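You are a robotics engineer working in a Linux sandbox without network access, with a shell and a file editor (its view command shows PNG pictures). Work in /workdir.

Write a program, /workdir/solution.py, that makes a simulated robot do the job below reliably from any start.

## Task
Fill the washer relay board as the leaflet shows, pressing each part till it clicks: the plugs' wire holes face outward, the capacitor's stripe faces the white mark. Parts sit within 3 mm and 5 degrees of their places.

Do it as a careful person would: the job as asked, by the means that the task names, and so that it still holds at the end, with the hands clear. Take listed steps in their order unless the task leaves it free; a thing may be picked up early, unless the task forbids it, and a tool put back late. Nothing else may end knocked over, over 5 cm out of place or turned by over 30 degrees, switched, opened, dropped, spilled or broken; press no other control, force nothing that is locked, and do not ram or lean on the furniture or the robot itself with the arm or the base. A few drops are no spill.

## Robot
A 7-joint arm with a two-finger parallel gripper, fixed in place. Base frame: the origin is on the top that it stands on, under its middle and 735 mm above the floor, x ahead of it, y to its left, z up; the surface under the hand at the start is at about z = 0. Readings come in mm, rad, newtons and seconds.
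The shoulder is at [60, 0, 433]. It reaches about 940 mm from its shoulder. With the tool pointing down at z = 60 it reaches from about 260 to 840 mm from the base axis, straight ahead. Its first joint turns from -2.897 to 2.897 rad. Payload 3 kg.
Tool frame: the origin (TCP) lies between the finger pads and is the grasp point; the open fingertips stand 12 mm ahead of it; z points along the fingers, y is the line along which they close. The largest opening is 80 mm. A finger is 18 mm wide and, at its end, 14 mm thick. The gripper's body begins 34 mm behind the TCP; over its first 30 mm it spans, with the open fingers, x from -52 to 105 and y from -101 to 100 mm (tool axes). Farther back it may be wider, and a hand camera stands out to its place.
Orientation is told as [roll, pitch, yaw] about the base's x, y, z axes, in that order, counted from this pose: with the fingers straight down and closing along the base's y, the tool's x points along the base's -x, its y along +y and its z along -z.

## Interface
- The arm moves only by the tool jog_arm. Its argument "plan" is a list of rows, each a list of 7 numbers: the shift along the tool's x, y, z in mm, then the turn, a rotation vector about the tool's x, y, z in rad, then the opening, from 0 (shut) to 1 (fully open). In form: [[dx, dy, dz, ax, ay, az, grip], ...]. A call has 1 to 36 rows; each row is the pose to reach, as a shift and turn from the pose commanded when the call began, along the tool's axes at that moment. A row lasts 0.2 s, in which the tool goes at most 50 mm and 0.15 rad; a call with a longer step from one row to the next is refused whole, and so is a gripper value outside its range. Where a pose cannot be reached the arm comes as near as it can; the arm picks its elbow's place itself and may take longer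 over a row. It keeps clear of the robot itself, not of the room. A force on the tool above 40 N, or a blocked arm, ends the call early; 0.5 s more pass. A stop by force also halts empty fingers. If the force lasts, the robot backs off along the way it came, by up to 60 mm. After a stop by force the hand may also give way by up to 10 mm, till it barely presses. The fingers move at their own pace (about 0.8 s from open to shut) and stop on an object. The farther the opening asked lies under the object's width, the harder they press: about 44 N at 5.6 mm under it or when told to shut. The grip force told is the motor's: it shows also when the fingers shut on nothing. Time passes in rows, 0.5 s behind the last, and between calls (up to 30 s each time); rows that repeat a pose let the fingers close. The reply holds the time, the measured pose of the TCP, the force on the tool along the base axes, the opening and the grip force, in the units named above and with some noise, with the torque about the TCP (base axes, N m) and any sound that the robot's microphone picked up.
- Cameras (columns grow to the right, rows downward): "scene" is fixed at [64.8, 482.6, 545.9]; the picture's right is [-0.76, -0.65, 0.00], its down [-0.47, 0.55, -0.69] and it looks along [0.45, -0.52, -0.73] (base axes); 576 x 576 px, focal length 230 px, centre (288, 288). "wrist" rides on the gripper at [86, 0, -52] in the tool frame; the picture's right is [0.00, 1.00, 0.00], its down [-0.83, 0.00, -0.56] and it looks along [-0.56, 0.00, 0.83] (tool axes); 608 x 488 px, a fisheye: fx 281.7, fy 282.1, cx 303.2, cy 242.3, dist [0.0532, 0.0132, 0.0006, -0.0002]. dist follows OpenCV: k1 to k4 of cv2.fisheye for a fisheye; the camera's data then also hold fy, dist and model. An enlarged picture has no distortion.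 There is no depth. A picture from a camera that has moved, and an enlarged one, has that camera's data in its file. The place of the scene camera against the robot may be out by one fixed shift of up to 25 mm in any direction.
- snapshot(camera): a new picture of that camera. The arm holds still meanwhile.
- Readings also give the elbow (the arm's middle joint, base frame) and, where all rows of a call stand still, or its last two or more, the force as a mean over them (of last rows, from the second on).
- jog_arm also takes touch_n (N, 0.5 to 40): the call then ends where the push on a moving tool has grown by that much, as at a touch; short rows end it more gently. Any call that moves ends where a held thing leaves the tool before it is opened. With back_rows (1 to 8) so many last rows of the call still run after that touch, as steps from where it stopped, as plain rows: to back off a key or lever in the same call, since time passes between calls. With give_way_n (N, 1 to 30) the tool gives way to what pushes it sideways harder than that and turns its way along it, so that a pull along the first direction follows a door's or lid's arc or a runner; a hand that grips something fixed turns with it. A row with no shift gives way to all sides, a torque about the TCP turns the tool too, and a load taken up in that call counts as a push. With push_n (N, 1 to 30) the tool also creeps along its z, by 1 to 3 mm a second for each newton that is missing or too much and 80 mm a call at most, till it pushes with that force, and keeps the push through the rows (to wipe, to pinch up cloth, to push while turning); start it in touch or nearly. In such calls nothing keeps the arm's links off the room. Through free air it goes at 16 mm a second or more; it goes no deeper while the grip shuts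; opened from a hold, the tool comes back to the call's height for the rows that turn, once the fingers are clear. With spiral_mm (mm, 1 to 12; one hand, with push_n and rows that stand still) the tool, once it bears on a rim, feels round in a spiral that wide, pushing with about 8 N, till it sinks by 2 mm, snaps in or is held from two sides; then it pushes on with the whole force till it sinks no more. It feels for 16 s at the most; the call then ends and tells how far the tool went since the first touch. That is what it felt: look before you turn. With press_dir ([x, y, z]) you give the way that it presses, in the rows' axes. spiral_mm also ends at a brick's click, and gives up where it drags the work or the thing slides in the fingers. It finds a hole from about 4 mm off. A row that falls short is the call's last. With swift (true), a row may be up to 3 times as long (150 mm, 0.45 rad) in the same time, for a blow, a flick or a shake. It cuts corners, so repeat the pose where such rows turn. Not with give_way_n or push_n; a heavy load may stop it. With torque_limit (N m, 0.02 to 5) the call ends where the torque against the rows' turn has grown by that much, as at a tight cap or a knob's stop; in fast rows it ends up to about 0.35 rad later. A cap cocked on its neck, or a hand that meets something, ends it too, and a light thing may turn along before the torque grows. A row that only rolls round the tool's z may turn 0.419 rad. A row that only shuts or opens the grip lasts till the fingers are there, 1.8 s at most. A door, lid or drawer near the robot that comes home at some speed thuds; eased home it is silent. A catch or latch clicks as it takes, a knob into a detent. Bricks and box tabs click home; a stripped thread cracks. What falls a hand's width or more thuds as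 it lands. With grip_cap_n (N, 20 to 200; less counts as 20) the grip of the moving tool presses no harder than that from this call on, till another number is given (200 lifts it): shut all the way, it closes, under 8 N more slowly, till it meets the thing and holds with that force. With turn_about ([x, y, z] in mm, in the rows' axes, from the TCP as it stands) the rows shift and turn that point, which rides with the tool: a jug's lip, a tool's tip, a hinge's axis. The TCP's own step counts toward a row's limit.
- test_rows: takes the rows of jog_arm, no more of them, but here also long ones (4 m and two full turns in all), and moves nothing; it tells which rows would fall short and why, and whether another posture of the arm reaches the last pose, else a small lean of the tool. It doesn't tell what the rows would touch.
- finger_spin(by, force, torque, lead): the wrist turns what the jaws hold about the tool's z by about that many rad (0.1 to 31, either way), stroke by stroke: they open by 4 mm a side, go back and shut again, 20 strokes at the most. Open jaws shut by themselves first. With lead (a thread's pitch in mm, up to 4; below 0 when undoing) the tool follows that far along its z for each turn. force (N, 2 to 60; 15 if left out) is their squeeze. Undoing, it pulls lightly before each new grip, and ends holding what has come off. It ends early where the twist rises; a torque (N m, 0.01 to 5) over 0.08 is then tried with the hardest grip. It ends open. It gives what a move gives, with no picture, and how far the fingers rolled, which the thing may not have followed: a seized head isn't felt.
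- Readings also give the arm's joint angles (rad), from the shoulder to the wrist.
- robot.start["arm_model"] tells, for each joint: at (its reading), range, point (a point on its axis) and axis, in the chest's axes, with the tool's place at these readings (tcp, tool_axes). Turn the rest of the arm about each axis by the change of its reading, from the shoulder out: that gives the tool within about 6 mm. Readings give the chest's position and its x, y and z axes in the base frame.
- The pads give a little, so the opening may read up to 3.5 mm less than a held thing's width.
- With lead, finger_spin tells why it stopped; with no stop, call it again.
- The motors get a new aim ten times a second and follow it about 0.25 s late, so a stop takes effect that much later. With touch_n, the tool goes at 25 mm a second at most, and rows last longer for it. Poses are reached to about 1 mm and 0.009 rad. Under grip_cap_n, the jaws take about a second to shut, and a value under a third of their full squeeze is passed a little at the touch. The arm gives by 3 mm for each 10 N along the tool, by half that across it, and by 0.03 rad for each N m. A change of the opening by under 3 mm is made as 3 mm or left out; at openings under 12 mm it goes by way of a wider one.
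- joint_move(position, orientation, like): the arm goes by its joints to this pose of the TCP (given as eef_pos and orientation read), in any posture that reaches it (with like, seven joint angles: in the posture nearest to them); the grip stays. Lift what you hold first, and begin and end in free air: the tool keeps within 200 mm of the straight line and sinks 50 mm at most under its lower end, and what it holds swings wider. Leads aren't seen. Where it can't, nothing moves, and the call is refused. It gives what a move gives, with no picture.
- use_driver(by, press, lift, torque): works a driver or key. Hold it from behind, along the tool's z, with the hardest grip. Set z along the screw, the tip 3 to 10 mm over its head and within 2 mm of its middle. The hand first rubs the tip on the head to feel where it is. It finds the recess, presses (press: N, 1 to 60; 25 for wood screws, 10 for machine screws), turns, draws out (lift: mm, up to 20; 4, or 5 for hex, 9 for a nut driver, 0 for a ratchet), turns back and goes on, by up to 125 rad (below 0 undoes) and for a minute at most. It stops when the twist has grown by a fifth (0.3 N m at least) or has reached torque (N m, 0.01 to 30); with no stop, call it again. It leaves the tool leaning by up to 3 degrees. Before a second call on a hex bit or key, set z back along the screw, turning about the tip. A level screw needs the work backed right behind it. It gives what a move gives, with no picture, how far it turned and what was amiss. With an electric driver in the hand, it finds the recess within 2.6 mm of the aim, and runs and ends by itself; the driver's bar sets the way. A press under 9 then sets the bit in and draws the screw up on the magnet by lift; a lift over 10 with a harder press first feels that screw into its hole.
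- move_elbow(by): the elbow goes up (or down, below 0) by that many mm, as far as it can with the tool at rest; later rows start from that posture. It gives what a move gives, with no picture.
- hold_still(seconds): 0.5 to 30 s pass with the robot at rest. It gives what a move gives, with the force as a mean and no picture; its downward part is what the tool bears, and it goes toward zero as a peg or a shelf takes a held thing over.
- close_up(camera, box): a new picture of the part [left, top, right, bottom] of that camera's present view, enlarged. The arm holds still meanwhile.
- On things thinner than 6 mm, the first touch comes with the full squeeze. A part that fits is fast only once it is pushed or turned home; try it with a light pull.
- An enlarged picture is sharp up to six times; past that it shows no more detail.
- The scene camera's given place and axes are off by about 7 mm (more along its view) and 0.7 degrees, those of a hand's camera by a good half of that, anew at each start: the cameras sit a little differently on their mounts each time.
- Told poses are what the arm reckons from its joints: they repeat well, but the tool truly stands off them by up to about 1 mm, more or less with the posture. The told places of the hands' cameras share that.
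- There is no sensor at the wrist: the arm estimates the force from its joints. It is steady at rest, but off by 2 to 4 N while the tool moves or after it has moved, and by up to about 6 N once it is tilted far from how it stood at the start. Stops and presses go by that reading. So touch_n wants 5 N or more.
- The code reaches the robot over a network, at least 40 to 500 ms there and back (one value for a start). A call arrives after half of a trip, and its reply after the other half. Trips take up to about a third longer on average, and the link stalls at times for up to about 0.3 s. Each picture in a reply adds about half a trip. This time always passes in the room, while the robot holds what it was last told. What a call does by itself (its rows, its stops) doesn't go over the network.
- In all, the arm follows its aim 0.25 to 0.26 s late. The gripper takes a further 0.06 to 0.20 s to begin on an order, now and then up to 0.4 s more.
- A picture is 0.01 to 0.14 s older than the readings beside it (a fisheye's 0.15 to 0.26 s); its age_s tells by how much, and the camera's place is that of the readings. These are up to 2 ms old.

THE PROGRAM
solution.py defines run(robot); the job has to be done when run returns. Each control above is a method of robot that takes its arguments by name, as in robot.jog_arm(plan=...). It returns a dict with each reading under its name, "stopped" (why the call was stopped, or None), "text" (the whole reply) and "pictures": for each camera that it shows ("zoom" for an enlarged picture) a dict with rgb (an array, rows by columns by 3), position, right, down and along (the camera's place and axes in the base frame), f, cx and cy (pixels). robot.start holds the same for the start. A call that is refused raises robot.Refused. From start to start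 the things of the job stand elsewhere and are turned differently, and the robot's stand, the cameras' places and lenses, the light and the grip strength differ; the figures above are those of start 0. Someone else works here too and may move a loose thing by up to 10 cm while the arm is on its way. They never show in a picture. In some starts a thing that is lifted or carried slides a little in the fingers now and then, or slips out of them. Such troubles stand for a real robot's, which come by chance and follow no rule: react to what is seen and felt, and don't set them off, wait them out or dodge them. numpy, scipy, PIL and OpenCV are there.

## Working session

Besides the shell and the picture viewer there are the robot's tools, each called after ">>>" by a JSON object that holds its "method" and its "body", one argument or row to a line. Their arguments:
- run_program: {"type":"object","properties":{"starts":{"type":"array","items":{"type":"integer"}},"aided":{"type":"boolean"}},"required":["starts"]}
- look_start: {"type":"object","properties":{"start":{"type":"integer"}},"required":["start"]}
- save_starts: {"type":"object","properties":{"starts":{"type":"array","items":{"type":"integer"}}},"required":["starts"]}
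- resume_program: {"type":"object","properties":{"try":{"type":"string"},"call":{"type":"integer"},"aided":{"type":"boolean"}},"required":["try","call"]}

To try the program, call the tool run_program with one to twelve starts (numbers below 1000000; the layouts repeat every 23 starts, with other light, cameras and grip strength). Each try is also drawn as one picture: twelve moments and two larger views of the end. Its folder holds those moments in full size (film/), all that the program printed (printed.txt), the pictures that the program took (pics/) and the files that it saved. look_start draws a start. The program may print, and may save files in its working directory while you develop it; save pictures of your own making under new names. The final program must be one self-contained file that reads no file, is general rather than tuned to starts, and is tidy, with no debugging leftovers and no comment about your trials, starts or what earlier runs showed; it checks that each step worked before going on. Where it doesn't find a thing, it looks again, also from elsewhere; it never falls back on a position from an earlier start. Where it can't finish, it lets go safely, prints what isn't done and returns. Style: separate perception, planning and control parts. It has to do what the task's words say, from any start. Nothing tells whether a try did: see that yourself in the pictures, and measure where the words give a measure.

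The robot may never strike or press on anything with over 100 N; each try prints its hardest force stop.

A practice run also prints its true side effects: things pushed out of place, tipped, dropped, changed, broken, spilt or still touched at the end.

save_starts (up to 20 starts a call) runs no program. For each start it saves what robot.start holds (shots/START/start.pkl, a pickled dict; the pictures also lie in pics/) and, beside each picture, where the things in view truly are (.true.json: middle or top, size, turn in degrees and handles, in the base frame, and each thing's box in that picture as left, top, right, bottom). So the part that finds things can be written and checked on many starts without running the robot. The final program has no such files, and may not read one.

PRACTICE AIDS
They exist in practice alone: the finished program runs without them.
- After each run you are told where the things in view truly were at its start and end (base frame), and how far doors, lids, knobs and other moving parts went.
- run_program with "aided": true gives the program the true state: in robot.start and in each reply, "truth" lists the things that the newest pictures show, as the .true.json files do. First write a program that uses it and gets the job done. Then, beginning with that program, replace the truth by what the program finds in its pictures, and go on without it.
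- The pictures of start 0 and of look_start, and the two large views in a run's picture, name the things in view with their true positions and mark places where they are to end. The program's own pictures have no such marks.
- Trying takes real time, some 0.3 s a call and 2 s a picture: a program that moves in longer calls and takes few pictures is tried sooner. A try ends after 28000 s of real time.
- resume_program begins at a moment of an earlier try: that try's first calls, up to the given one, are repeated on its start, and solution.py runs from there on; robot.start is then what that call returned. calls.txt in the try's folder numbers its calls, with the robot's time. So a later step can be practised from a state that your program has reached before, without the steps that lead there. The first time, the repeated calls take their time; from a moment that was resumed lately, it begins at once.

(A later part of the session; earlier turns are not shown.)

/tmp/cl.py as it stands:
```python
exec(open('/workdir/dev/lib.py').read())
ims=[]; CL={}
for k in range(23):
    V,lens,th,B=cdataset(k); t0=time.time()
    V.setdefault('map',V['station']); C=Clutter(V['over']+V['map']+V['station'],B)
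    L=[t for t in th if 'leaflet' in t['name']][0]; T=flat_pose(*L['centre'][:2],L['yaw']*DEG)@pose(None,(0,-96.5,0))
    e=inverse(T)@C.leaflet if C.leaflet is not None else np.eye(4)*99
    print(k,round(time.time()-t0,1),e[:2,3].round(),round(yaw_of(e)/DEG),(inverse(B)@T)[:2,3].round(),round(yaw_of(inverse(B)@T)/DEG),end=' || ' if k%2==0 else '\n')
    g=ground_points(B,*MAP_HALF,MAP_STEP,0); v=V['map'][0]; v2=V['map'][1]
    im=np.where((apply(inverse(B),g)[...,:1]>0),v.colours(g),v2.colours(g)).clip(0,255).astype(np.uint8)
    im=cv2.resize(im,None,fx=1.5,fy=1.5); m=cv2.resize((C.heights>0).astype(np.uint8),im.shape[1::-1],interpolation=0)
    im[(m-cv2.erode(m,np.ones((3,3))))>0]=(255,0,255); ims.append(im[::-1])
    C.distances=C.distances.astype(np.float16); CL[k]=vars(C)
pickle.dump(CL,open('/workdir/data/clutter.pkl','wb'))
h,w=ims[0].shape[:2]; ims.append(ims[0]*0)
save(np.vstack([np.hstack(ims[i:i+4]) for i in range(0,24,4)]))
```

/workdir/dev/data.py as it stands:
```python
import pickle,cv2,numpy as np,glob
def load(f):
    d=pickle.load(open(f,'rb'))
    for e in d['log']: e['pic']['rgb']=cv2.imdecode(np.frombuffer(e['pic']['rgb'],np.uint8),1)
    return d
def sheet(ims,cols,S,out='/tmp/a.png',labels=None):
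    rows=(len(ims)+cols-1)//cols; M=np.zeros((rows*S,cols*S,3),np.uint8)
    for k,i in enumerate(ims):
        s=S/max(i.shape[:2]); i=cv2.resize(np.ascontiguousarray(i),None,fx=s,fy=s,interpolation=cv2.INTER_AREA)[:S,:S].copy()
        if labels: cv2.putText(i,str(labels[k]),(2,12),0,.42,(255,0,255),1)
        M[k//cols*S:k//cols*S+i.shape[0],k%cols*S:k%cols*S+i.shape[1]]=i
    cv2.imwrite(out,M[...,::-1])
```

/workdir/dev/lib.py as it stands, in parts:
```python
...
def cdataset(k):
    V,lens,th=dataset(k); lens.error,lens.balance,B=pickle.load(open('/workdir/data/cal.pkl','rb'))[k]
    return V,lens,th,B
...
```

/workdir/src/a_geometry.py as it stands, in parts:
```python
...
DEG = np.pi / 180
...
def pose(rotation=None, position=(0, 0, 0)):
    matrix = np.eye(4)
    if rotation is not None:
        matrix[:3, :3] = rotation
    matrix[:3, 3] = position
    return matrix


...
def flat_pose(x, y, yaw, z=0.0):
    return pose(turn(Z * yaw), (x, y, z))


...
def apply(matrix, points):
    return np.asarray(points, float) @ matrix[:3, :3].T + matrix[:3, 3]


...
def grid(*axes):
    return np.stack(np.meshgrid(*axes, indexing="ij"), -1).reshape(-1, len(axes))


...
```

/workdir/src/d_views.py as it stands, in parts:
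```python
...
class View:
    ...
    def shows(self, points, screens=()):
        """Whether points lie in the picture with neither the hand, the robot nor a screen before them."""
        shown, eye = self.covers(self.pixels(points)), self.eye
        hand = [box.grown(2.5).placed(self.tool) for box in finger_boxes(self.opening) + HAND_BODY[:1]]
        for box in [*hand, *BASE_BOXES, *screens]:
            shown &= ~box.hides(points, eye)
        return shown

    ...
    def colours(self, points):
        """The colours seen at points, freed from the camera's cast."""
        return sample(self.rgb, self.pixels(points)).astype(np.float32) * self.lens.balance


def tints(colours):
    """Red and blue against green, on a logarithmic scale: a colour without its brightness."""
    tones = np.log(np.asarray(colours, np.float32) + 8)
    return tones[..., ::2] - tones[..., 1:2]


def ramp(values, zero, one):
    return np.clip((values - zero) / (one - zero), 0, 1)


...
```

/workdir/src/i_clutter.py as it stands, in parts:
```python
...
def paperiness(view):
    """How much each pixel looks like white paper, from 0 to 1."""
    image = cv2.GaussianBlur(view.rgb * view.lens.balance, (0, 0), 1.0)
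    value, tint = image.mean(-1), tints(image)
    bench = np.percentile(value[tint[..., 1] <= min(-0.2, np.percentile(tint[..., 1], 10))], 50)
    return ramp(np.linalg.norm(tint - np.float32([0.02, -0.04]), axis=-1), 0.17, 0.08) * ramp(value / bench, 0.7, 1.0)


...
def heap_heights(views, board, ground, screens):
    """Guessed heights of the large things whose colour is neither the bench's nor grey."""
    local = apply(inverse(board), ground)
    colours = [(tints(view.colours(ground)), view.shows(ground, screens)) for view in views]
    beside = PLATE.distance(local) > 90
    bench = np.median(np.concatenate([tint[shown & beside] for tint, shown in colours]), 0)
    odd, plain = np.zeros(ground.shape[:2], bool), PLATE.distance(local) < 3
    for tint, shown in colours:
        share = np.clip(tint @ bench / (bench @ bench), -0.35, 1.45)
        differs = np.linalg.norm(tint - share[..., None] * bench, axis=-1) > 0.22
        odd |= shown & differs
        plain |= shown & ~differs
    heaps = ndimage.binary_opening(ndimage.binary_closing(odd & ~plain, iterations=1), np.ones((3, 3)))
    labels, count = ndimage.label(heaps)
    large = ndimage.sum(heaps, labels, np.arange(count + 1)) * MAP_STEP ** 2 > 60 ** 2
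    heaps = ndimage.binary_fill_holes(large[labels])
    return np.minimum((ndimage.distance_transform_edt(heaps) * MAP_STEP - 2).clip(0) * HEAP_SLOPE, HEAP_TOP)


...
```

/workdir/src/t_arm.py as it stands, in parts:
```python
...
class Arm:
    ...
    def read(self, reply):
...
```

View /tmp/a.png

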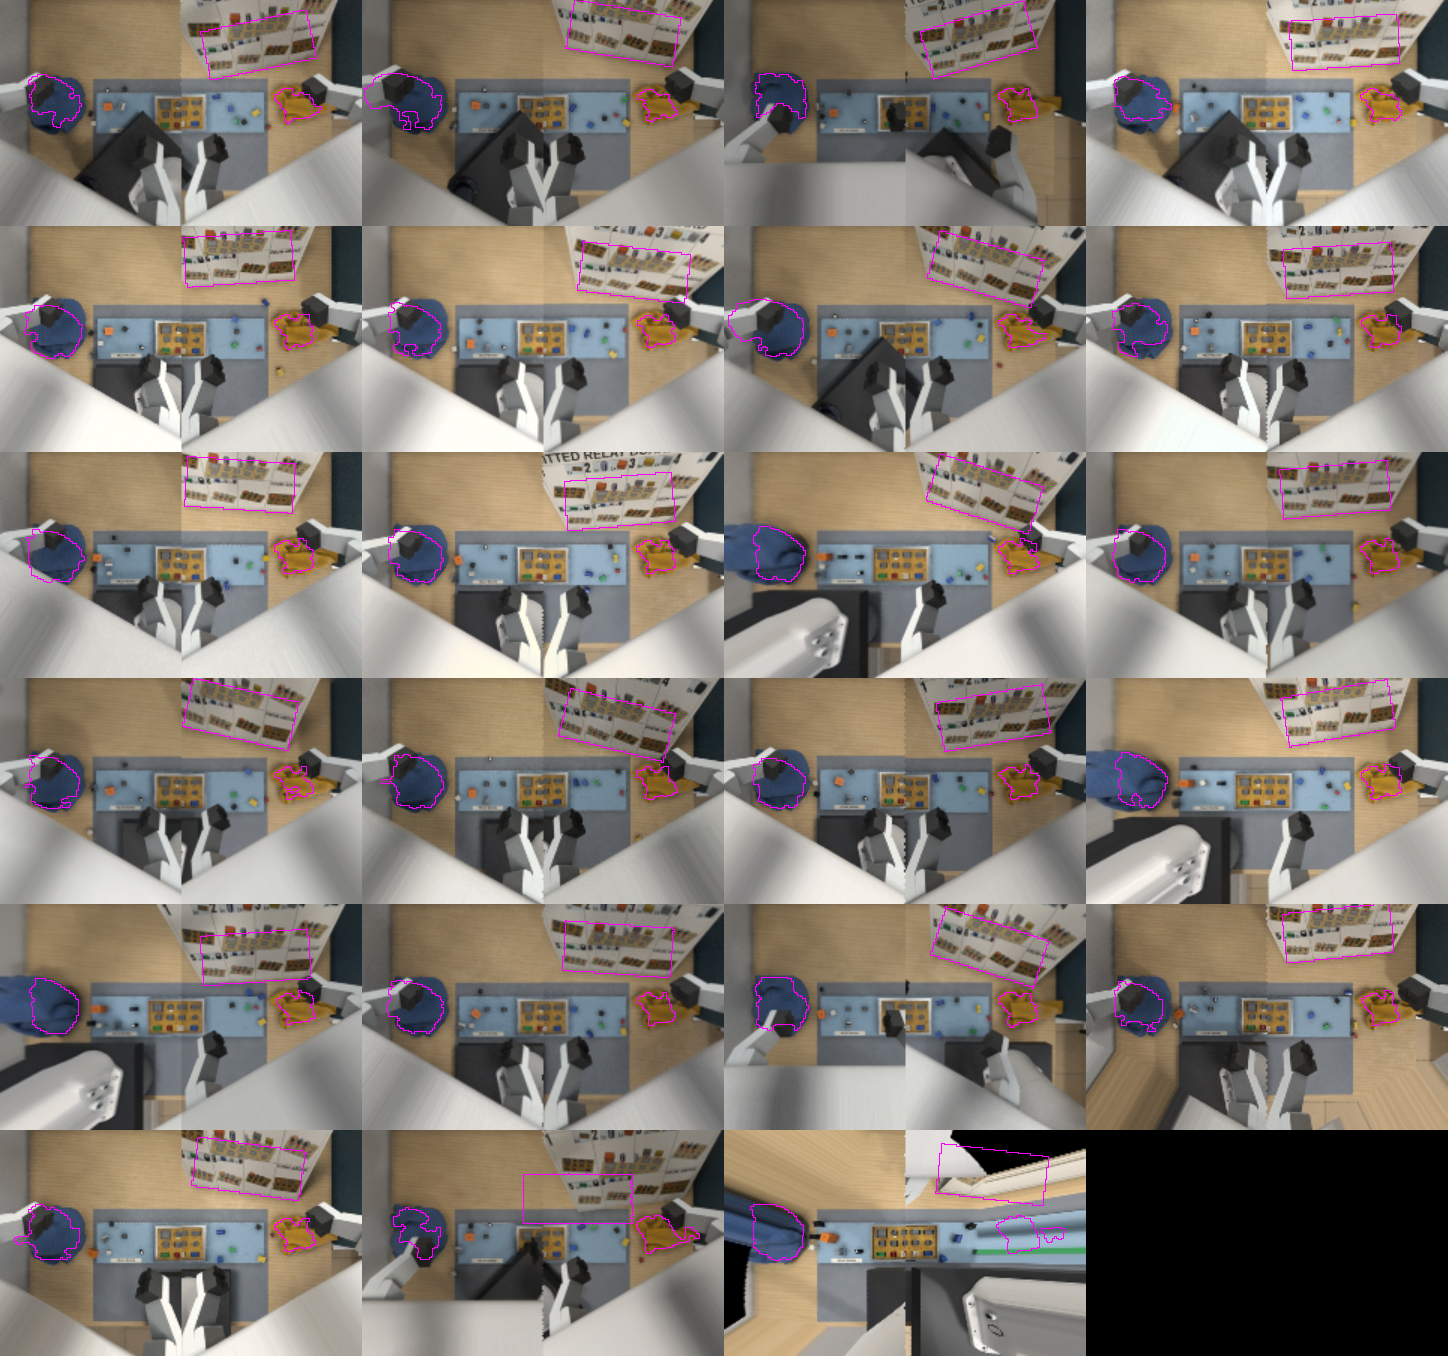

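```bash
cd /workdir && cat > /tmp/l21.py <<'EOF'
exec(open('/workdir/dev/lib.py').read())
V,lens,th,B=cdataset(21)
vs=V['over']+V['map']+V['station']
sheet([v.rgb for v in vs]+[np.dstack([(paperiness(v)*255).astype(np.uint8)]*3) for v in vs],5,300)
EOF
python3 /tmp/l21.py
```

```text
(no output)
```

View /tmp/a.png

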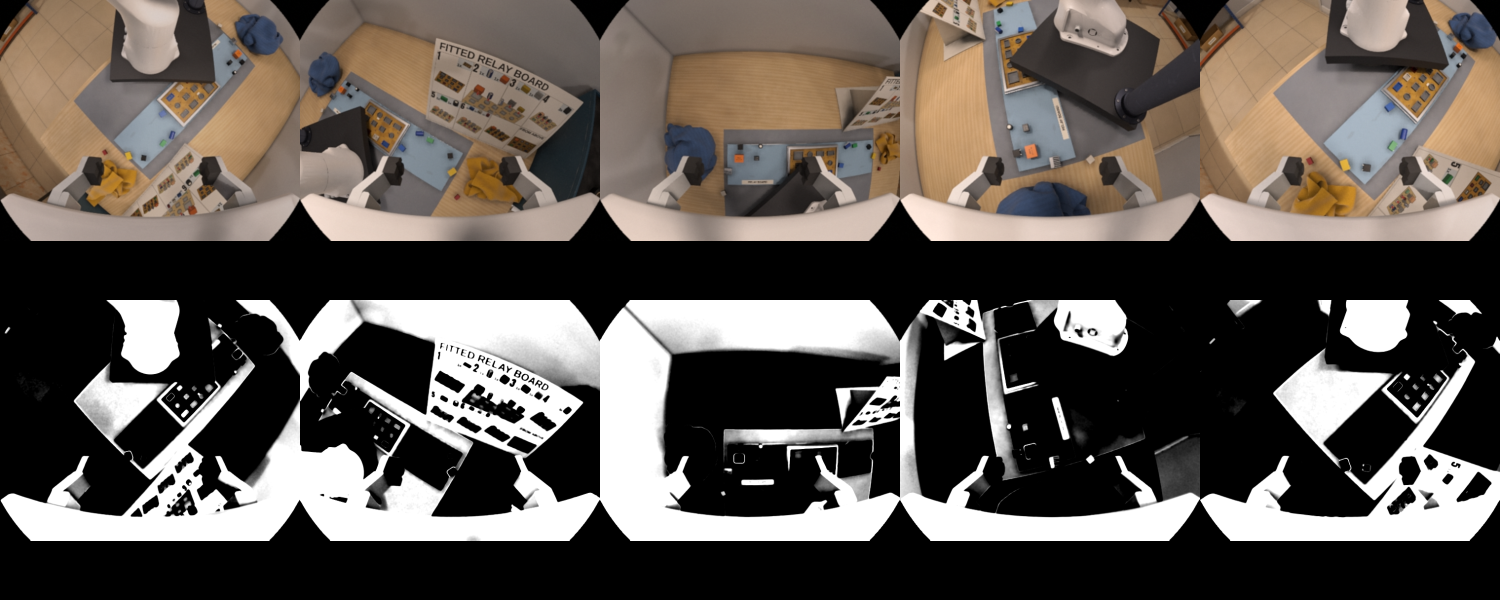

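```bash
cd /workdir && cat > /tmp/l21.py <<'EOF'
exec(open('/workdir/dev/lib.py').read())
for k in range(22):
    V,lens,th,B=cdataset(k)
    L=[t for t in th if 'leaflet' in t['name']][0]; T=flat_pose(*L['centre'][:2],L['yaw']*DEG)@pose(None,(0,-96.5,0))
    P=apply(T,np.outer(np.linspace(-.95,.95,40),X*210)+LEAFLET_RIDGE*.03); M=apply(B,grid(np.linspace(-300,100,30),(100,120),[0]))
    r=[]
    for v in V['over']+V['map']:
        for Q in (P,M):
            s=v.shows(Q); r.append(np.median(np.diff(tints(v.colours(Q[s])),axis=1)) if s.sum()>8 else np.nan)
    print(k,np.round(r[::2],2),np.round(r[1::2],2))
EOF
python3 /tmp/l21.py
```

```text
0 [-0.11 -0.15 -0.11] [0.06 0.07 0.07]
1 [-0.13 -0.18 -0.16] [0.05 0.06 0.06]
2 [-0.12 -0.15 -0.12] [0.06 0.06 0.06]
3 [-0.11 -0.15 -0.15] [0.08 0.09 0.08]
4 [-0.11 -0.14 -0.13] [0.06 0.07 0.06]
5 [-0.11 -0.13 -0.12] [0.06 0.07 0.07]
6 [-0.12 -0.11 -0.14] [0.07 0.07 0.07]
7 [-0.12 -0.17 -0.13] [0.05 0.06 0.05]
8 [-0.12 -0.12 -0.13] [0.08 0.08 0.08]
9 [-0.1  -0.12 -0.13] [0.07 0.07 0.07]
10 [-0.11 -0.13 -0.13] [0.05 0.07 0.07]
11 [-0.1  -0.12 -0.12] [0.07 0.07 0.06]
12 [-0.15 -0.11 -0.18] [0.07 0.07 0.07]
13 [-0.1  -0.13 -0.1 ] [0.06 0.06 0.06]
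14 [-0.13 -0.1  -0.29] [0.07 0.07 0.06]
15 [-0.13 -0.13 -0.13] [0.05 0.06 0.06]
16 [-0.09 -0.11 -0.11] [0.09 0.09 0.09]
17 [-0.11 -0.15 -0.13] [0.07 0.09 0.08]
18 [-0.1  -0.17 -0.15] [0.07 0.08 0.08]
19 [-0.13 -0.14 -0.18] [0.06 0.06 0.06]
20 [-0.12 -0.12 -0.12] [0.04 0.06 0.06]
21 [-0.1  -0.13 -0.11] [0.03 0.03 0.03]
```

```bash
cd /workdir && python3 - <<'EOF'
s=open('src/i_clutter.py').read()
s=s.replace('''    return ramp(np.linalg.norm(tint - np.float32([0.02, -0.04]), axis=-1), 0.17, 0.08) * ramp(value / bench, 0.7, 1.0)''','''    warmth = tint[..., 0] - tint[..., 1]
    return ramp(warmth, 0.0, 0.07) * ramp(warmth, 0.36, 0.24) * ramp(value / bench, 0.5, 0.8)''')
s=s.replace('''    colours = [(tints(view.colours(ground)), view.shows(ground, screens)) for view in views]
''','''    colours = [(view.colours(ground), view.shows(ground, screens)) for view in views]
    colours = [(tints(seen), shown & (seen.max(-1) > 0.3 * np.median(seen[shown]))) for seen, shown in colours]
''')
s=s.replace('''        differs = np.linalg.norm(tint - share[..., None] * bench, axis=-1) > 0.22
        odd |= shown & differs
        plain |= shown & ~differs
''','''        difference = np.linalg.norm(tint - share[..., None] * bench, axis=-1)
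        odd |= shown & (difference > 0.22)
        plain |= shown & (difference < 0.12)
''').replace("-0.35, 1.45)","-0.2, 1.45)")
open('src/i_clutter.py','w').write(s)
EOF
python3 /tmp/cl.py; python3 -c "
import cv2; i=cv2.imread('/tmp/a.png'); cv2.imwrite('/tmp/a.png',cv2.resize(i,None,fx=.75,fy=.75,interpolation=cv2.INTER_AREA))"
```

```text
0 2.4 [-1.  1.] 0 [329. 178.] 12 || 1 2.3 [-1.  1.] 0 [305. 220.] -10
2 2.3 [-0.  1.] 0 [321. 201.] 17 || 3 2.3 [-3. -1.] 0 [319. 184.] 4
4 2.2 [-1.  1.] 0 [237. 221.] 4 || 5 2.2 [-3. -1.] -1 [351. 172.] -6
6 2.2 [ 1. -0.] 0 [295. 184.] -16 || 7 2.3 [1. 2.] 0 [291. 177.] 4
8 2.3 [-3.  0.] 0 [231. 222.] -4 || 9 2.3 [-0.  0.] 0 [312. 156.] 5
10 2.3 [-1. -0.] -1 [289. 195.] -17 || 11 2.3 [-2.  0.] 0 [282. 206.] 5
12 2.4 [-1.  0.] 0 [217. 209.] -13 || 13 2.3 [-4. -1.] 0 [272. 168.] -14
14 2.4 [-2.  2.] 0 [367. 197.] 9 || 15 2.3 [-0.  1.] 0 [304. 217.] 11
16 2.3 [-1. -0.] 0 [305. 144.] 4 || 17 2.2 [-4.  1.] 0 [292. 174.] -4
18 2.2 [0. 1.] 0 [307. 182.] -17 || 19 2.1 [-6.  2.] -1 [294. 236.] 6
20 2.1 [-2. -1.] 0 [254. 199.] -8 || 21 2.0 [-3. -1.] 0 [355. 150.] 7
22 2.1 [-3. -1.] 0 [339. 176.] -7 || 
```

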